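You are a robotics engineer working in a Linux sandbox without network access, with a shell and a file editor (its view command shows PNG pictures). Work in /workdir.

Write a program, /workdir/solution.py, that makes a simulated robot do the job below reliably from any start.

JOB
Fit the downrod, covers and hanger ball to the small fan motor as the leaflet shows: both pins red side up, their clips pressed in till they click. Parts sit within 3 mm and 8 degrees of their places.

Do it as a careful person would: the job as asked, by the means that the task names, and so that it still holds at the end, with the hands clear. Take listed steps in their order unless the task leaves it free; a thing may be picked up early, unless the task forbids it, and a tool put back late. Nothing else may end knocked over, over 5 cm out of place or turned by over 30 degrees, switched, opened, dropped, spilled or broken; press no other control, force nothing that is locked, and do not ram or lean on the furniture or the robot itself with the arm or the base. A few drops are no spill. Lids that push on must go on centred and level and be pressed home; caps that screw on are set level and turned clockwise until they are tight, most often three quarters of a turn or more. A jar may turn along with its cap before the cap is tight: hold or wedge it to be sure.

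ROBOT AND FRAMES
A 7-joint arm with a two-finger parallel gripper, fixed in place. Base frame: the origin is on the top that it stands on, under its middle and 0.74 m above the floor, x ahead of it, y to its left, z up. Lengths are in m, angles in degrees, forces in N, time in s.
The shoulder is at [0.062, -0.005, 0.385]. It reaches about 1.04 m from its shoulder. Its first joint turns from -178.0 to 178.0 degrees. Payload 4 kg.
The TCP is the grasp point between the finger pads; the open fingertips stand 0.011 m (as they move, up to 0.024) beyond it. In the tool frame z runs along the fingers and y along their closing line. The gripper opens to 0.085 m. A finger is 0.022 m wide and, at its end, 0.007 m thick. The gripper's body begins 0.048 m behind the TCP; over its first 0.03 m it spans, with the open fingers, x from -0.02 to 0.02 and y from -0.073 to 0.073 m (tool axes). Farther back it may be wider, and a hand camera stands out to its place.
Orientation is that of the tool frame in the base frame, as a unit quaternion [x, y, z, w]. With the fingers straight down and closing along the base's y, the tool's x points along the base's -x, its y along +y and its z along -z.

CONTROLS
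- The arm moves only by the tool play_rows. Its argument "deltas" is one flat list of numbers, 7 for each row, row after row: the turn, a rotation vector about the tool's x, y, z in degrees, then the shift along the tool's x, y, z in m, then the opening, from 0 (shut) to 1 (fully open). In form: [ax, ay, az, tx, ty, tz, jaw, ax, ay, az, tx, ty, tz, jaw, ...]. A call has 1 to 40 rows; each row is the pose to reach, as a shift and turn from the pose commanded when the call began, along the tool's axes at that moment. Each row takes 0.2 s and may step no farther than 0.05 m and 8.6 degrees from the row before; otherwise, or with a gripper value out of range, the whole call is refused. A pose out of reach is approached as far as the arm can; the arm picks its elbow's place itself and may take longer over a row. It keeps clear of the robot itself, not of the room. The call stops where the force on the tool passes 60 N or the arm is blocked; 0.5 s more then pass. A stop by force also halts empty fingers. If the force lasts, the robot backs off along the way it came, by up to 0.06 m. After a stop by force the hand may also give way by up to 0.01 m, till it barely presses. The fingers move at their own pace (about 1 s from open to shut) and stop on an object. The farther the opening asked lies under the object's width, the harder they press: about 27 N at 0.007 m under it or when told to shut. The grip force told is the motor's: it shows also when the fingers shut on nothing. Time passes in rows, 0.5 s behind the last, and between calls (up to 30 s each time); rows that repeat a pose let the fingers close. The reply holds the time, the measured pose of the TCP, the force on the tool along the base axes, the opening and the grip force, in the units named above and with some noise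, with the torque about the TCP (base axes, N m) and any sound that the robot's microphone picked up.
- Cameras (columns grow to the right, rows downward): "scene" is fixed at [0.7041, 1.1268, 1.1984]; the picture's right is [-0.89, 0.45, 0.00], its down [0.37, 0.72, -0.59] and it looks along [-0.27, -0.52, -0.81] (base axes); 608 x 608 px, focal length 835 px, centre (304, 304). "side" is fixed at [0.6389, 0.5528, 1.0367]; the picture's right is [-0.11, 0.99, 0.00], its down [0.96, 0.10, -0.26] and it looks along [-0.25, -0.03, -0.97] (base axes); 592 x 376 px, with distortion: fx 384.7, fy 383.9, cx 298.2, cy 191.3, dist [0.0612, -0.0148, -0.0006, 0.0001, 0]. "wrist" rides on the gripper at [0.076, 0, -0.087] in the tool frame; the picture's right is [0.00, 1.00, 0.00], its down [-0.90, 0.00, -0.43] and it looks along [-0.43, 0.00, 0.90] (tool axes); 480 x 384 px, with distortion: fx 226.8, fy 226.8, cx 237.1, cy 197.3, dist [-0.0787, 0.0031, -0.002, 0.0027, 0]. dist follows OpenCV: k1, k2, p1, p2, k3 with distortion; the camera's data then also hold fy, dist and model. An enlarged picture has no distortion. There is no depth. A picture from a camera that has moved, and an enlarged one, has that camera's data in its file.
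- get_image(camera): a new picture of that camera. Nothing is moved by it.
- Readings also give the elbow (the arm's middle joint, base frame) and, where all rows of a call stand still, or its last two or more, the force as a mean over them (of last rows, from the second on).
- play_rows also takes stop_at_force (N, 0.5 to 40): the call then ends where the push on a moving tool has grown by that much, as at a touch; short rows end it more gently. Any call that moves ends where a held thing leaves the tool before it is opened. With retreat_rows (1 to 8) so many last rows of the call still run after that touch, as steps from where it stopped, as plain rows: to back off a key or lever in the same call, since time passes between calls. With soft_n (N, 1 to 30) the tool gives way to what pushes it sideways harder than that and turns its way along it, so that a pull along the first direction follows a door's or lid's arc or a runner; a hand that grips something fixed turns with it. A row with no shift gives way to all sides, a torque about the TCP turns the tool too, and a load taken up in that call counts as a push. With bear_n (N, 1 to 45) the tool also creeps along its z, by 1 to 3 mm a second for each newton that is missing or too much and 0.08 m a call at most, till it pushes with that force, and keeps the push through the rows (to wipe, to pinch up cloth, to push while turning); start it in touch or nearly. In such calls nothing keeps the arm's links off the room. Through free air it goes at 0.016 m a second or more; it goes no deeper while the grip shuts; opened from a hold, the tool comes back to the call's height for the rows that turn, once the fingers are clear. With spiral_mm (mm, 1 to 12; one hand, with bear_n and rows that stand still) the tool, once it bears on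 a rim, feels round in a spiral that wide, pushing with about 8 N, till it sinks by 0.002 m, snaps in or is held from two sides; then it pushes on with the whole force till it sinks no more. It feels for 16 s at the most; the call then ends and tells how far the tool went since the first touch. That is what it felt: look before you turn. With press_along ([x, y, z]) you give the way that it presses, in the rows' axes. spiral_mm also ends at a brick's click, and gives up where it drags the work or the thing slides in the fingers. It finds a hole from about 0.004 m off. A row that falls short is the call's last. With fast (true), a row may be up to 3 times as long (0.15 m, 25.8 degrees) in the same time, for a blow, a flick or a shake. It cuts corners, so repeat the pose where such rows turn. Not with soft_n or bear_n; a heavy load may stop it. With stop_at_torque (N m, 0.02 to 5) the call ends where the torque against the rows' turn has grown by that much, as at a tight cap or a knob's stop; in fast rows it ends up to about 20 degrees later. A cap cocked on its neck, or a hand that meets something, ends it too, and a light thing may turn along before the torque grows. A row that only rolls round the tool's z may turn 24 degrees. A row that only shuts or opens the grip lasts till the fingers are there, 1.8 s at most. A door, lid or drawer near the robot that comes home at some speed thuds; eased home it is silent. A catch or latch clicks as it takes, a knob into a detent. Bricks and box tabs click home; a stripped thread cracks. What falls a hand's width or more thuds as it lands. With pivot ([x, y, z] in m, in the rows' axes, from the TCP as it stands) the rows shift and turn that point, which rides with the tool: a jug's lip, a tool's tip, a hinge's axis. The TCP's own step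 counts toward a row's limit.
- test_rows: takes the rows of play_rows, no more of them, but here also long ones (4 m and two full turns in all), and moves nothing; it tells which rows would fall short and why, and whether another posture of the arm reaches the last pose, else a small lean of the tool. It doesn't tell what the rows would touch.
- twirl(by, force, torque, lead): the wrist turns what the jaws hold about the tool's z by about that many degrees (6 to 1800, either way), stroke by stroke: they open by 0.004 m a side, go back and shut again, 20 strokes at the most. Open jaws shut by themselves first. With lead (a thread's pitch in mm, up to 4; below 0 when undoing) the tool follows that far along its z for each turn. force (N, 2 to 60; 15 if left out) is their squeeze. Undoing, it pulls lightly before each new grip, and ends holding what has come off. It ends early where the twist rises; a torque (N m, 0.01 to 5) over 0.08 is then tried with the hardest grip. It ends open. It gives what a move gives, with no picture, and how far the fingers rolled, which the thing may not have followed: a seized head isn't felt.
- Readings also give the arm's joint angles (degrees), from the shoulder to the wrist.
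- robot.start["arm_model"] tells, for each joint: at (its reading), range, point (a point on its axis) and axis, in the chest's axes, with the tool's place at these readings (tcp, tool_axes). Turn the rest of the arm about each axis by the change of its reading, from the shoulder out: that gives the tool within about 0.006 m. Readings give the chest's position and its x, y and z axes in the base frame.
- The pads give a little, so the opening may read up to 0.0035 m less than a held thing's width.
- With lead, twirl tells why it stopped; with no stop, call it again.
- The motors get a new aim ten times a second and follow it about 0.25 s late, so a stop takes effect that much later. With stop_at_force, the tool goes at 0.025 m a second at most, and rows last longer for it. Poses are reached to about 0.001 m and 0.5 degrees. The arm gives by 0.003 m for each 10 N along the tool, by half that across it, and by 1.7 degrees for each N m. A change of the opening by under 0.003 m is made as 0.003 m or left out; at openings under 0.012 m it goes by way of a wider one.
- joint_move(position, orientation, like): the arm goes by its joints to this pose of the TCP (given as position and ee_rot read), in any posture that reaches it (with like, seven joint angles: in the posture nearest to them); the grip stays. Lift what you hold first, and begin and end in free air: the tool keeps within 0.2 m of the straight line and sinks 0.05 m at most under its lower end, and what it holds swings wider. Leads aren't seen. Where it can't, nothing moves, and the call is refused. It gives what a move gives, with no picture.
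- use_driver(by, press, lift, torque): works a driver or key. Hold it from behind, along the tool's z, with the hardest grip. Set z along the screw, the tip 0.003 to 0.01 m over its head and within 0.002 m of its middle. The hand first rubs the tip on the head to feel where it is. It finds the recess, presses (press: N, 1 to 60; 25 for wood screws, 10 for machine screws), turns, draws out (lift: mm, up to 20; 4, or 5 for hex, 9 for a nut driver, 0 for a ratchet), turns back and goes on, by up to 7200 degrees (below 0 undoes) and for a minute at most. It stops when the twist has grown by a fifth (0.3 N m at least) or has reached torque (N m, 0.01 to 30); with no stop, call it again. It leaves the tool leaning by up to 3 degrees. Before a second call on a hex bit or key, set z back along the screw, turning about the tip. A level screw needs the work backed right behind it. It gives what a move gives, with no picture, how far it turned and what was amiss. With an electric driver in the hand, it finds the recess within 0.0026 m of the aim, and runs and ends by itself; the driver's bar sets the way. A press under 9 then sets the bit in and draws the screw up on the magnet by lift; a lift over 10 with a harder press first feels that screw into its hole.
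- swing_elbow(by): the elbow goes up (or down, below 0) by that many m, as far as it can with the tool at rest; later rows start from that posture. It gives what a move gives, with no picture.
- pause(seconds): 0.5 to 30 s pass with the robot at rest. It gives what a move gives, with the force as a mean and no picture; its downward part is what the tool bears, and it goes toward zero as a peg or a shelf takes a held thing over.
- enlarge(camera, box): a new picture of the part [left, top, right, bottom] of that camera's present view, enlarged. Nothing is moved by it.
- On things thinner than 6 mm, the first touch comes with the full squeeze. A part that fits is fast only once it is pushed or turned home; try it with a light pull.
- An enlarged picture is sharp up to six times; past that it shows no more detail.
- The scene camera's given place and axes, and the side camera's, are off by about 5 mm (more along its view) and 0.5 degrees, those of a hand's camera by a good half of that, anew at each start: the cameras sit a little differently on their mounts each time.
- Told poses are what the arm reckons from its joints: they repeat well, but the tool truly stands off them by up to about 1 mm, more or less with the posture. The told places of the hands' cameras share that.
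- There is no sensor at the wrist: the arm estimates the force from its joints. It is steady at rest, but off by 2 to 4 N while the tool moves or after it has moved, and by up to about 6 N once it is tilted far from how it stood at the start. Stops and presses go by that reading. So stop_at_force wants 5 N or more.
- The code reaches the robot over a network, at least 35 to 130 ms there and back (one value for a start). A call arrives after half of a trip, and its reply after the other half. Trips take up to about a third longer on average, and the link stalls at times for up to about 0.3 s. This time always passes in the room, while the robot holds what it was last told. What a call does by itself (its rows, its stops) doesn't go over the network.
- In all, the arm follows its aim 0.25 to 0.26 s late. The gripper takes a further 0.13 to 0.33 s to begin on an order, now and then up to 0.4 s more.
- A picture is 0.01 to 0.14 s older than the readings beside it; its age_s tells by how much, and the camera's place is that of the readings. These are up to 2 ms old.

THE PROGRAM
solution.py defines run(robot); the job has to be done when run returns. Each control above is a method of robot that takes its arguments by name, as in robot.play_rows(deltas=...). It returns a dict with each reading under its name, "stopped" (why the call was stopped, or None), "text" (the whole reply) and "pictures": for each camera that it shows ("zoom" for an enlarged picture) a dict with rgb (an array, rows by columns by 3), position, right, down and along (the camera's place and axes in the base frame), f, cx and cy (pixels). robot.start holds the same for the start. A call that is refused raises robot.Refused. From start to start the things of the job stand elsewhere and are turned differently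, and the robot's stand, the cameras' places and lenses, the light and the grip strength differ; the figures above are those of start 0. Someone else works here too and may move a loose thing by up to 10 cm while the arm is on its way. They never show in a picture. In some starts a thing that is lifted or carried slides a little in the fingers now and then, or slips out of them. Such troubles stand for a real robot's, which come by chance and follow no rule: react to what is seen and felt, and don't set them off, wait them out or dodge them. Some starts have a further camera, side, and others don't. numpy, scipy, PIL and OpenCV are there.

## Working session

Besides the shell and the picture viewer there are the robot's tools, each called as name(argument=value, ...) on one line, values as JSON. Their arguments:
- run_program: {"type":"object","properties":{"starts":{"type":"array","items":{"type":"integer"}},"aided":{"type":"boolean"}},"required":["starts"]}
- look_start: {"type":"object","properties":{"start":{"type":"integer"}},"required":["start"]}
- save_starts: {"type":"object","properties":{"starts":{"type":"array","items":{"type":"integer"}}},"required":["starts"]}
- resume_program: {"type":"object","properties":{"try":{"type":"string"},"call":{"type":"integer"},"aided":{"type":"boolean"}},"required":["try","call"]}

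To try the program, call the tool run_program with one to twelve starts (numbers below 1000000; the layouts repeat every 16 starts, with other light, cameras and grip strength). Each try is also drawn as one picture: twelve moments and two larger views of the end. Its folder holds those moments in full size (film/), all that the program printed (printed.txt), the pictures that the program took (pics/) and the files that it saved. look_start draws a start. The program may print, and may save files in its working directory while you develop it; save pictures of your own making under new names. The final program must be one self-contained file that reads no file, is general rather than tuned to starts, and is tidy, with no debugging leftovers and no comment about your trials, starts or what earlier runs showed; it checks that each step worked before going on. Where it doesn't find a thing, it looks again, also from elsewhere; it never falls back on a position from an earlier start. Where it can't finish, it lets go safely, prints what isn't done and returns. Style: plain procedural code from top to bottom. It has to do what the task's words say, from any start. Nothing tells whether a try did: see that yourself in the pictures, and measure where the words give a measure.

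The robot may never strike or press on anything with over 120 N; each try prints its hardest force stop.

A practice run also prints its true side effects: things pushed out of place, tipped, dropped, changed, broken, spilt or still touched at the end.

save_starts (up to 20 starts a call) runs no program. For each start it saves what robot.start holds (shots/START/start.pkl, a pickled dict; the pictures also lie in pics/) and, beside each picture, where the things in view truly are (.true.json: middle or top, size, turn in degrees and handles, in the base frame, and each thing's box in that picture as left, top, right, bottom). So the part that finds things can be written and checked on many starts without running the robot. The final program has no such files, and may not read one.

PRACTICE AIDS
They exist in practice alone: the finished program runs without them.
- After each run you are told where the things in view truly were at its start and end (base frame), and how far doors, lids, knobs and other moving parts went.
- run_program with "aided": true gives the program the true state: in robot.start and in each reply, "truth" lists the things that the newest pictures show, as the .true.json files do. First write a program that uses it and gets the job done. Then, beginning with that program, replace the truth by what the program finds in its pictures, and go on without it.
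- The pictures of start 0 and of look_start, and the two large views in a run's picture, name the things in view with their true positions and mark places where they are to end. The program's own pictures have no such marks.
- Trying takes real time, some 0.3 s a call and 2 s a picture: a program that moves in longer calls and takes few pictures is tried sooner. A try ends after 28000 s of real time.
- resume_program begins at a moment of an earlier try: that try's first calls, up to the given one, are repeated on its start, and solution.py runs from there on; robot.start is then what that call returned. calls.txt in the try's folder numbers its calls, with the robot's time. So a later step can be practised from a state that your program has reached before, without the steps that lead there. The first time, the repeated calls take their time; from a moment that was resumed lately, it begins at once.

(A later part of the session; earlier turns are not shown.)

run_program(starts=[212,213,214,215,216,217,218,219,220,221,222,223], aided=true)

```text
start 212: the program ran to its end; ended at 754 s after 446 calls; force stops 0; side effects: none; picture: runs/029_start212/film.png
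truly, at the start (base frame, m): short downrod middle [0.588, 0.352, 0.085], turned 70.0 degrees; cross pin middle [0.663, 0.5, 0.014], turned -45.0 degrees; coupling cover middle [0.776, 0.198, 0.053], turned -172.0 degrees; trim ring middle [0.542, -0.068, 0.012], turned -85.0 degrees; white canopy middle [0.332, -0.086, 0.035], turned 135.0 degrees; hanger ball middle [0.666, 0.416, 0.035], turned 15.0 degrees; cross pin middle [0.704, 0.112, 0.013], turned 158.0 degrees; small fan motor middle [0.511, 0.182, 0.066], turned 45.0 degrees; downrod leaflet middle [0.305, 0.38, 0.133], turned 49.0 degrees; green kit board middle [0.532, 0.161, 0.017], turned 45.0 degrees
truly, at the end (base frame, m): short downrod middle [0.511, 0.182, 0.167], turned 45.0 degrees; cross pin middle [0.663, 0.499, 0.014], turned -45.0 degrees; coupling cover middle [0.776, 0.198, 0.053], turned -172.0 degrees; trim ring middle [0.542, -0.068, 0.012], turned -85.0 degrees; white canopy middle [0.332, -0.086, 0.035], turned 135.0 degrees; hanger ball middle [0.666, 0.416, 0.035], turned 15.0 degrees; cross pin middle [0.511, 0.182, 0.107], turned 45.0 degrees; spring clip middle [0.445, -0.041, 0.034], turned 45.0 degrees; spring clip middle [0.494, 0.17, 0.117], turned 47.0 degrees; small fan motor middle [0.511, 0.182, 0.066], turned 45.0 degrees; green kit board middle [0.532, 0.161, 0.017], turned 45.0 degrees; downrod leaflet middle [0.305, 0.38, 0.133], turned 49.0 degrees
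Stopped: there is no way to take the lower pin. Not fitted: lower clip, ball, upper pin, upper clip.

start 213: the program ran to its end; ended at 1907 s after 1157 calls; force stops 0; side effects: none; picture: runs/029_start213/film.png
truly, at the start (base frame, m): short downrod middle [0.588, 0.282, 0.085], turned 70.0 degrees; cross pin middle [0.589, 0.347, 0.014], turned 33.0 degrees; coupling cover middle [0.824, 0.292, 0.053], turned 8.0 degrees; trim ring middle [0.232, -0.176, 0.005], turned 54.0 degrees; white canopy middle [0.303, -0.006, 0.035], turned -169.0 degrees; hanger ball middle [0.666, 0.345, 0.035], turned 15.0 degrees; cross pin middle [0.765, 0.092, 0.011], turned 10.0 degrees; spring clip middle [0.445, -0.112, 0.034], turned 45.0 degrees; spring clip middle [0.487, -0.069, 0.034], turned 45.0 degrees; small fan motor middle [0.511, 0.112, 0.066], turned 45.0 degrees; downrod leaflet middle [0.333, 0.325, 0.133], turned 49.0 degrees; green kit board middle [0.532, 0.091, 0.017], turned 45.0 degrees
truly, at the end (base frame, m): short downrod middle [0.51, 0.112, 0.167], turned 48.0 degrees; cross pin middle [0.51, 0.112, 0.107], turned 45.0 degrees; coupling cover middle [0.824, 0.292, 0.053], turned 8.0 degrees; trim ring middle [0.232, -0.176, 0.005], turned 54.0 degrees; white canopy middle [0.303, -0.006, 0.035], turned -169.0 degrees; hanger ball middle [0.51, 0.112, 0.22], turned 49.0 degrees; cross pin middle [0.511, 0.112, 0.227], turned 49.0 degrees; spring clip middle [0.488, 0.105, 0.229], turned 48.0 degrees; spring clip middle [0.49, 0.103, 0.099], turned 45.0 degrees; small fan motor middle [0.511, 0.112, 0.066], turned 45.0 degrees; green kit board middle [0.532, 0.091, 0.017], turned 45.0 degrees; downrod leaflet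 middle [0.333, 0.325, 0.133], turned 49.0 degrees
Trying again: the fingers did not close on the upper pin.
Trying again: the fingers did not close on the upper pin.
Trying again: the upper pin slipped out of the fingers.
Trying again: the upper clip did not click.
Trying again: the upper clip did not click.
Trying again: the upper clip did not click.
Trying again: the upper clip did not click.
Trying again: the upper clip did not click.
Trying again: the upper clip did not click.
Trying again: the upper clip did not click.
Trying again: the upper clip did not click.
Trying again: the upper clip did not click.
Trying again: the upper clip did not click.
Trying again: the upper clip did not click.
Trying again: there is no way to reach the upper clip.
Stopped: the upper clip could not be fitted. Not fitted: upper clip.

start 214: the program ran to its end; ended at 1411 s after 924 calls; force stops 0; side effects: none; picture: runs/029_start214/film.png
truly, at the start (base frame, m): short downrod middle [0.588, 0.282, 0.085], turned 70.0 degrees; cross pin middle [0.623, 0.254, 0.014], turned 51.0 degrees; coupling cover middle [0.783, 0.294, 0.053], turned 81.0 degrees; trim ring middle [0.487, -0.166, 0.014], turned -86.0 degrees; white canopy middle [0.34, -0.049, 0.035], turned 3.0 degrees; hanger ball middle [0.666, 0.345, 0.035], turned 15.0 degrees; cross pin middle [0.615, 0.017, 0.014], turned -162.0 degrees; spring clip middle [0.445, -0.112, 0.034], turned 45.0 degrees; spring clip middle [0.487, -0.069, 0.034], turned 45.0 degrees; downrod leaflet middle [0.323, 0.327, 0.133], turned 53.0 degrees; small fan motor middle [0.511, 0.112, 0.066], turned 45.0 degrees; green kit board middle [0.532, 0.091, 0.017], turned 45.0 degrees
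truly, at the end (base frame, m): short downrod middle [0.511, 0.112, 0.167], turned 46.0 degrees; cross pin middle [0.51, 0.112, 0.107], turned 45.0 degrees; coupling cover middle [0.783, 0.294, 0.053], turned 81.0 degrees; trim ring middle [0.487, -0.166, 0.014], turned -86.0 degrees; white canopy middle [0.34, -0.049, 0.035], turned 3.0 degrees; hanger ball middle [0.51, 0.112, 0.22], turned 45.0 degrees; cross pin middle [0.511, 0.112, 0.227], turned 46.0 degrees; spring clip middle [0.494, 0.1, 0.237], turned 46.0 degrees; spring clip middle [0.5, 0.093, 0.116], turned 46.0 degrees; small fan motor middle [0.51, 0.112, 0.066], turned 45.0 degrees; green kit board middle [0.532, 0.091, 0.017], turned 45.0 degrees; downrod leaflet middle [0.323, 0.327, 0.133], turned 53.0 degrees
Trying again: the ball slipped out of the fingers.
Trying again: the upper clip did not click.
Trying again: the upper clip did not click.
Trying again: the upper clip did not click.
Trying again: the upper clip did not click.

start 215: the program ran to its end; ended at 1601 s after 1034 calls; force stops 0; side effects: none; picture: runs/029_start215/film.png
truly, at the start (base frame, m): short downrod middle [0.217, 0.615, 0.085], turned 115.0 degrees; cross pin middle [0.278, 0.588, 0.014], turned -106.0 degrees; coupling cover middle [0.47, 0.771, 0.051], turned 128.0 degrees; trim ring middle [0.481, 0.341, 0.012], turned -15.0 degrees; white canopy middle [0.318, 0.097, 0.035], turned -140.0 degrees; hanger ball middle [0.227, 0.715, 0.035], turned 60.0 degrees; cross pin middle [0.369, 0.649, 0.014], turned -32.0 degrees; small fan motor middle [0.282, 0.44, 0.066], turned 90.0 degrees; green kit board middle [0.312, 0.44, 0.017], turned 90.0 degrees
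truly, at the end (base frame, m): short downrod middle [0.282, 0.44, 0.167], turned 92.0 degrees; cross pin middle [0.282, 0.44, 0.107], turned 90.0 degrees; coupling cover middle [0.47, 0.771, 0.051], turned 128.0 degrees; trim ring middle [0.482, 0.341, 0.012], turned -14.0 degrees; white canopy middle [0.318, 0.097, 0.035], turned -140.0 degrees; hanger ball middle [0.282, 0.44, 0.22], turned 93.0 degrees; cross pin middle [0.282, 0.44, 0.227], turned 93.0 degrees; spring clip middle [0.273, 0.42, 0.234], turned 94.0 degrees; spring clip middle [0.281, 0.42, 0.118], turned 92.0 degrees; small fan motor middle [0.282, 0.44, 0.066], turned 90.0 degrees; green kit board middle [0.312, 0.44, 0.017], turned 90.0 degrees; downrod leaflet middle [0.006, 0.464, 0.133], turned 85.0 degrees
Trying again: the upper clip did not click.
Trying again: the upper clip did not click.
Trying again: the upper clip did not click.
Trying again: the upper clip did not click.
Trying again: the upper clip did not click.
Trying again: the upper clip did not click.
Trying again: the upper clip did not click.
Trying again: the upper clip did not click.
Trying again: there is no way to reach the upper clip.
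Trying again: there is no way to reach the upper clip.
Trying again: there is no way to reach the upper clip.
Trying again: there is no way to reach the upper clip.
Stopped: the upper clip could not be fitted. Not fitted: upper clip.

start 216: the program ran to its end; ended at 1846 s after 1183 calls; force stops 0; side effects: none; picture: runs/029_start216/film.png
truly, at the start (base frame, m): short downrod middle [0.588, 0.352, 0.085], turned 70.0 degrees; cross pin middle [0.858, 0.34, 0.013], turned -85.0 degrees; coupling cover middle [0.714, 0.211, 0.053], turned 40.0 degrees; trim ring middle [0.344, -0.121, 0.014], turned 112.0 degrees; white canopy middle [0.329, 0.07, 0.035], turned -12.0 degrees; hanger ball middle [0.666, 0.416, 0.035], turned 15.0 degrees; cross pin middle [0.814, 0.232, 0.016], turned -45.0 degrees; small fan motor middle [0.51, 0.183, 0.066], turned 45.0 degrees; green kit board middle [0.532, 0.161, 0.017], turned 45.0 degrees
truly, at the end (base frame, m): short downrod middle [0.51, 0.183, 0.167], turned 47.0 degrees; cross pin middle [0.51, 0.183, 0.227], turned 49.0 degrees; coupling cover middle [0.714, 0.211, 0.053], turned 40.0 degrees; trim ring middle [0.344, -0.121, 0.014], turned 112.0 degrees; white canopy middle [0.329, 0.07, 0.035], turned -12.0 degrees; hanger ball middle [0.51, 0.182, 0.22], turned 48.0 degrees; cross pin middle [0.51, 0.183, 0.107], turned 45.0 degrees; spring clip middle [0.488, 0.175, 0.23], turned 47.0 degrees; spring clip middle [0.49, 0.175, 0.101], turned 46.0 degrees; small fan motor middle [0.511, 0.182, 0.066], turned 45.0 degrees; green kit board middle [0.532, 0.161, 0.017], turned 45.0 degrees; downrod leaflet middle [0.306, 0.363, 0.133], turned 39.0 degrees
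The lower clip is in, but does not seem to stand square.
Trying again: the upper clip did not click.
Trying again: the upper clip did not click.
Trying again: the upper clip did not click.
Trying again: the upper clip did not click.
Trying again: the upper clip did not click.
Trying again: the upper clip did not click.
Trying again: the upper clip did not click.
Trying again: the upper clip did not click.
Trying again: the upper clip did not click.
Trying again: the upper clip did not click.
Trying again: there is no way to reach the upper clip.
Trying again: there is no way to reach the upper clip.
Stopped: the upper clip could not be fitted. Not fitted: upper clip.

start 217: the program ran to its end; ended at 569 s after 263 calls; force stops 0; side effects: dr pin on the floor; picture: runs/029_start217/film.png
truly, at the start (base frame, m): short downrod middle [0.588, 0.352, 0.085], turned 70.0 degrees; cross pin middle [0.622, 0.039, 0.014], turned -137.0 degrees; coupling cover middle [0.825, 0.349, 0.053], turned 66.0 degrees; trim ring middle [0.499, -0.078, 0.014], turned 12.0 degrees; white canopy middle [0.339, 0.073, 0.035], turned -35.0 degrees; hanger ball middle [0.666, 0.416, 0.035], turned 15.0 degrees; cross pin middle [0.556, -0.021, 0.012], turned -31.0 degrees; spring clip middle [0.445, -0.041, 0.034], turned 45.0 degrees; spring clip middle [0.487, 0.001, 0.034], turned 45.0 degrees; small fan motor middle [0.51, 0.183, 0.066], turned 45.0 degrees; green kit board middle [0.532, 0.161, 0.017], turned 45.0 degrees; downrod leaflet middle [0.32, 0.391, 0.133], turned 34.0 degrees
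truly, at the end (base frame, m): short downrod middle [0.51, 0.183, 0.167], turned 45.0 degrees; cross pin middle [0.622, 0.039, 0.014], turned -137.0 degrees; coupling cover middle [0.825, 0.349, 0.053], turned 66.0 degrees; trim ring middle [0.499, -0.078, 0.014], turned 12.0 degrees; white canopy middle [0.339, 0.073, 0.035], turned -35.0 degrees; hanger ball middle [0.666, 0.416, 0.035], turned 15.0 degrees; cross pin middle [1.036, 0.465, -0.735], turned -95.0 degrees; spring clip middle [0.445, -0.041, 0.034], turned 45.0 degrees; spring clip middle [0.487, 0.001, 0.034], turned 45.0 degrees; small fan motor middle [0.51, 0.183, 0.066], turned 45.0 degrees; downrod leaflet middle [0.32, 0.391, 0.133], turned 34.0 degrees; green kit board middle [0.532, 0.161, 0.017], turned 45.0 degrees
Trying again: the rod slipped out of the fingers.
Trying again: the lower pin slipped out of the fingers.
Stopped: not found: lower pin. Not fitted: lower pin, lower clip, ball, upper pin, upper clip.

start 218: the program ran to its end; ended at 2216 s after 1465 calls; force stops 0; side effects: none; picture: runs/029_start218/film.png
truly, at the start (base frame, m): short downrod middle [0.624, 0.388, 0.085], turned 70.0 degrees; cross pin middle [0.771, 0.169, 0.011], turned -86.0 degrees; coupling cover middle [0.867, 0.318, 0.053], turned -4.0 degrees; trim ring middle [0.561, -0.02, 0.014], turned 142.0 degrees; white canopy middle [0.355, 0.076, 0.035], turned 45.0 degrees; hanger ball middle [0.701, 0.451, 0.035], turned 15.0 degrees; cross pin middle [0.599, 0.072, 0.014], turned -160.0 degrees; spring clip middle [0.48, -0.006, 0.034], turned 45.0 degrees; spring clip middle [0.523, 0.037, 0.034], turned 45.0 degrees; small fan motor middle [0.546, 0.218, 0.066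], turned 45.0 degrees; green kit board middle [0.567, 0.197, 0.017], turned 45.0 degrees
truly, at the end (base frame, m): short downrod middle [0.541, 0.214, 0.167], turned 48.0 degrees; cross pin middle [0.541, 0.214, 0.107], turned 46.0 degrees; coupling cover middle [0.866, 0.318, 0.053], turned -4.0 degrees; trim ring middle [0.561, -0.021, 0.014], turned 142.0 degrees; white canopy middle [0.354, 0.076, 0.035], turned 45.0 degrees; hanger ball middle [0.54, 0.213, 0.22], turned 49.0 degrees; cross pin middle [0.541, 0.214, 0.227], turned 49.0 degrees; spring clip middle [0.518, 0.207, 0.23], turned 50.0 degrees; spring clip middle [0.526, 0.199, 0.118], turned 60.0 degrees; small fan motor middle [0.541, 0.214, 0.066], turned 45.0 degrees; downrod leaflet middle [0.348, 0.371, 0.133], turned 44.0 degrees; green kit board middle [0.566, 0.196, 0.017], turned 45.0 degrees
Trying again: the lower pin does not slide home.
The lower clip is in, but does not seem to stand square.
Trying again: the upper clip did not click.
Trying again: the upper clip did not click.
Trying again: the upper clip did not click.
Trying again: the upper clip did not click.
Trying again: the upper clip did not click.
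Trying again: the upper clip did not click.
Trying again: the upper clip did not click.
Trying again: the upper clip did not click.
Trying again: the upper clip did not click.
Trying again: the upper clip did not click.
Trying again: the upper clip did not click.
Stopped: the upper clip could not be fitted. Not fitted: upper clip.

start 219: the program ran to its end; ended at 1732 s after 1122 calls; force stops 0; side effects: none; picture: runs/029_start219/film.png
truly, at the start (base frame, m): short downrod middle [0.217, 0.615, 0.085], turned 115.0 degrees; cross pin middle [0.45, 0.42, 0.014], turned 179.0 degrees; coupling cover middle [0.383, 0.773, 0.053], turned -88.0 degrees; trim ring middle [0.468, 0.322, 0.014], turned -14.0 degrees; white canopy middle [0.275, 0.238, 0.035], turned -142.0 degrees; hanger ball middle [0.227, 0.715, 0.035], turned 60.0 degrees; cross pin middle [0.467, 0.536, 0.013], turned -23.0 degrees; small fan motor middle [0.282, 0.44, 0.066], turned 90.0 degrees; green kit board middle [0.312, 0.44, 0.017], turned 90.0 degrees; downrod leaflet middle [-0.002, 0.464, 0.133], turned 83.0 degrees
truly, at the end (base frame, m): short downrod middle [0.282, 0.44, 0.167], turned 92.0 degrees; cross pin middle [0.282, 0.44, 0.227], turned 93.0 degrees; coupling cover middle [0.383, 0.773, 0.053], turned -88.0 degrees; trim ring middle [0.468, 0.322, 0.014], turned -14.0 degrees; white canopy middle [0.275, 0.238, 0.035], turned -142.0 degrees; hanger ball middle [0.282, 0.44, 0.22], turned 94.0 degrees; cross pin middle [0.282, 0.44, 0.107], turned 90.0 degrees; spring clip middle [0.276, 0.421, 0.233], turned 93.0 degrees; spring clip middle [0.276, 0.419, 0.116], turned 90.0 degrees; small fan motor middle [0.282, 0.44, 0.066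], turned 90.0 degrees; green kit board middle [0.312, 0.44, 0.017], turned 90.0 degrees; downrod leaflet middle [-0.002, 0.464, 0.133], turned 83.0 degrees
Trying again: the upper clip did not click.
Trying again: the upper clip did not click.
Trying again: the upper clip did not click.
Trying again: the upper clip did not click.
Trying again: the upper clip did not click.
Trying again: the upper clip did not click.
Trying again: the upper clip did not click.
Trying again: the upper clip did not click.
Trying again: the upper clip did not click.
Trying again: the upper clip did not click.
Trying again: the upper clip did not click.
Trying again: the upper clip did not click.
Stopped: the upper clip could not be fitted. Not fitted: upper clip.

start 220: the program ran to its end; ended at 908 s after 545 calls; force stops 0; side effects: none; picture: runs/029_start220/film.png
truly, at the start (base frame, m): short downrod middle [0.402, 0.143, 0.085], turned -110.0 degrees; cross pin middle [0.404, 0.088, 0.014], turned -35.0 degrees; coupling cover middle [0.269, 0.34, 0.053], turned 136.0 degrees; trim ring middle [0.33, 0.441, 0.012], turned 18.0 degrees; white canopy middle [0.658, 0.407, 0.035], turned 48.0 degrees; hanger ball middle [0.324, 0.079, 0.035], turned -165.0 degrees; cross pin middle [0.423, 0.448, 0.014], turned -139.0 degrees; spring clip middle [0.545, 0.536, 0.034], turned -135.0 degrees; spring clip middle [0.503, 0.494, 0.034], turned -135.0 degrees; small fan motor middle [0.479, 0.312, 0.066], turned -135.0 degrees; green kit board middle [0.458, 0.334, 0.017], turned -135.0 degrees; downrod leaflet middle [0.653, 0.105, 0.133], turned -130.0 degrees
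truly, at the end (base frame, m): short downrod middle [0.479, 0.312, 0.167], turned -136.0 degrees; cross pin middle [0.383, 0.273, 0.014], turned -75.0 degrees; coupling cover middle [0.269, 0.34, 0.053], turned 136.0 degrees; trim ring middle [0.33, 0.441, 0.012], turned 18.0 degrees; white canopy middle [0.658, 0.407, 0.035], turned 48.0 degrees; hanger ball middle [0.479, 0.312, 0.22], turned -136.0 degrees; cross pin middle [0.48, 0.313, 0.107], turned -135.0 degrees; spring clip middle [0.545, 0.536, 0.034], turned -135.0 degrees; spring clip middle [0.496, 0.324, 0.117], turned -139.0 degrees; small fan motor middle [0.479, 0.313, 0.066], turned -135.0 degrees; green kit board middle [0.458, 0.334, 0.017], turned -135.0 degrees
Trying again: the lower pin slipped out of the fingers.
Trying again: the lower clip did not click.
Stopped: there is no way to take the upper pin. Not fitted: upper pin, upper clip.

start 221: the program ran to its end; ended at 1757 s after 1146 calls; force stops 0; side effects: none; picture: runs/029_start221/film.png
truly, at the start (base frame, m): short downrod middle [0.588, 0.352, 0.085], turned 70.0 degrees; cross pin middle [0.648, 0.09, 0.014], turned -49.0 degrees; coupling cover middle [0.813, 0.324, 0.053], turned 55.0 degrees; trim ring middle [0.566, 0.014, 0.014], turned 125.0 degrees; white canopy middle [0.344, 0.073, 0.035], turned -137.0 degrees; hanger ball middle [0.666, 0.416, 0.035], turned 15.0 degrees; cross pin middle [0.641, 0.319, 0.014], turned 101.0 degrees; spring clip middle [0.487, 0.001, 0.034], turned 45.0 degrees; small fan motor middle [0.51, 0.183, 0.066], turned 45.0 degrees; green kit board middle [0.532, 0.161, 0.017], turned 45.0 degrees; downrod leaflet middle [0.334, 0.41, 0.133], turned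 47.0 degrees
truly, at the end (base frame, m): short downrod middle [0.51, 0.183, 0.167], turned 48.0 degrees; cross pin middle [0.51, 0.182, 0.107], turned 46.0 degrees; coupling cover middle [0.813, 0.324, 0.053], turned 55.0 degrees; trim ring middle [0.566, 0.013, 0.014], turned 125.0 degrees; white canopy middle [0.344, 0.073, 0.035], turned -137.0 degrees; hanger ball middle [0.51, 0.182, 0.22], turned 49.0 degrees; cross pin middle [0.511, 0.183, 0.227], turned 48.0 degrees; spring clip middle [0.488, 0.176, 0.229], turned 50.0 degrees; spring clip middle [0.503, 0.161, 0.113], turned 45.0 degrees; small fan motor middle [0.51, 0.182, 0.066], turned 45.0 degrees; green kit board middle [0.532, 0.161, 0.017], turned 45.0 degrees; downrod leaflet middle [0.334, 0.41, 0.133], turned 47.0 degrees
The lower clip is in, but does not seem to stand square.
Trying again: the upper clip did not click.
Trying again: the upper clip did not click.
Trying again: the upper clip did not click.
Trying again: the upper clip did not click.
Trying again: the upper clip did not click.
Trying again: the upper clip did not click.
Trying again: the upper clip did not click.
Trying again: the upper clip did not click.
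Trying again: the upper clip did not click.
Trying again: the upper clip did not click.
Trying again: there is no way to reach the upper clip.
Trying again: there is no way to reach the upper clip.
Stopped: the upper clip could not be fitted. Not fitted: upper clip.

start 222: the program ran to its end; ended at 172 s after 89 calls; force stops 0; side effects: none; picture: runs/029_start222/film.png
truly, at the start (base frame, m): short downrod middle [0.615, -0.217, 0.085], turned 25.0 degrees; cross pin middle [0.703, -0.476, 0.01], turned 137.0 degrees; coupling cover middle [0.737, -0.385, 0.053], turned -76.0 degrees; trim ring middle [0.234, -0.46, 0.014], turned -5.0 degrees; white canopy middle [0.234, -0.239, 0.035], turned 98.0 degrees; hanger ball middle [0.715, -0.227, 0.035], turned -30.0 degrees; cross pin middle [0.516, -0.415, 0.014], turned -2.0 degrees; spring clip middle [0.235, -0.394, 0.034], turned 0.0 degrees; spring clip middle [0.295, -0.394, 0.034], turned 0.0 degrees; downrod leaflet middle [0.469, -0.011, 0.133], turned -3.0 degrees; small fan motor middle [0.44, -0.282, 0.066], turned 0.0 degrees; green kit board middle [0.44, -0.312, 0.017], turned 0.0 degrees
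truly, at the end (base frame, m): short downrod middle [0.615, -0.217, 0.085], turned 25.0 degrees; cross pin middle [0.703, -0.476, 0.01], turned 137.0 degrees; coupling cover middle [0.737, -0.385, 0.053], turned -76.0 degrees; trim ring middle [0.234, -0.46, 0.014], turned -5.0 degrees; white canopy middle [0.234, -0.239, 0.035], turned 98.0 degrees; hanger ball middle [0.715, -0.227, 0.035], turned -30.0 degrees; cross pin middle [0.516, -0.415, 0.014], turned -2.0 degrees; spring clip middle [0.235, -0.394, 0.034], turned 0.0 degrees; spring clip middle [0.295, -0.394, 0.034], turned 0.0 degrees; small fan motor middle [0.44, -0.282, 0.066], turned 0.0 degrees; downrod leaflet middle [0.469, -0.011, 0.133], turned -3.0 degrees; green kit board middle [0.44, -0.312, 0.017], turned 0.0 degrees
Stopped: not found: upper pin. Not fitted: rod, lower pin, lower clip, ball, upper pin, upper clip.

start 223: the program ran to its end; ended at 2127 s after 1251 calls; force stops 0; side effects: none; picture: runs/029_start223/film.png
truly, at the start (base frame, m): short downrod middle [0.217, 0.615, 0.085], turned 115.0 degrees; cross pin middle [0.479, 0.691, 0.01], turned 155.0 degrees; coupling cover middle [0.455, 0.435, 0.053], turned 102.0 degrees; trim ring middle [0.237, 0.222, 0.014], turned 110.0 degrees; white canopy middle [0.278, 0.088, 0.035], turned 89.0 degrees; hanger ball middle [0.227, 0.715, 0.035], turned 60.0 degrees; cross pin middle [0.39, 0.697, 0.014], turned 2.0 degrees; spring clip middle [0.394, 0.236, 0.034], turned 90.0 degrees
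truly, at the end (base frame, m): short downrod middle [0.282, 0.44, 0.167], turned 93.0 degrees; cross pin middle [0.282, 0.441, 0.227], turned 94.0 degrees; coupling cover middle [0.455, 0.435, 0.053], turned 102.0 degrees; trim ring middle [0.237, 0.222, 0.014], turned 110.0 degrees; white canopy middle [0.278, 0.088, 0.035], turned 89.0 degrees; hanger ball middle [0.282, 0.439, 0.22], turned 94.0 degrees; cross pin middle [0.282, 0.44, 0.107], turned 90.0 degrees; spring clip middle [0.273, 0.42, 0.233], turned 95.0 degrees; spring clip middle [0.276, 0.42, 0.116], turned 88.0 degrees; small fan motor middle [0.282, 0.44, 0.066], turned 90.0 degrees; green kit board middle [0.312, 0.44, 0.017], turned 90.0 degrees; downrod leaflet middle [0.02, 0.475, 0.133], turned 93.0 degrees
Trying again: the lower pin slipped out of the fingers.
Trying again: the lower pin slipped out of the fingers.
Trying again: the upper clip did not click.
Trying again: the upper clip did not click.
Trying again: the upper clip did not click.
Trying again: the upper clip did not click.
Trying again: the upper clip did not click.
Trying again: the upper clip did not click.
Trying again: the upper clip did not click.
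Trying again: the upper clip did not click.
Trying again: the upper clip did not click.
Trying again: the upper clip did not click.
Trying again: there is no way to reach the upper clip.
Trying again: there is no way to reach the upper clip.
Stopped: the upper clip could not be fitted. Not fitted: upper clip.
```

```bash
cd /workdir; ls; wc -l src/*.py
```

```text
__pycache__
build.sh
core.py
dev.py
e1.py
edit.py
lg.py
lib0.py
mont.py
ov.py
pics
resume.txt
runs
shots
sl.sh
solution.py
src
src_015
src_016
src_017
src_019
src_025
src_026
src_027
src_029
src_v1
src_v2
start0
stress.json
sv.py
t
tab.py
v
   106 src/a_head.py
   136 src/b_shapes.py
    88 src/b_shapes2.py
   283 src/c_vision.py
   400 src/d_arm.py
   266 src/e_plan.py
    93 src/f_kit.py
   245 src/g_find.py
   840 src/h_fit.py
  2457 total
```

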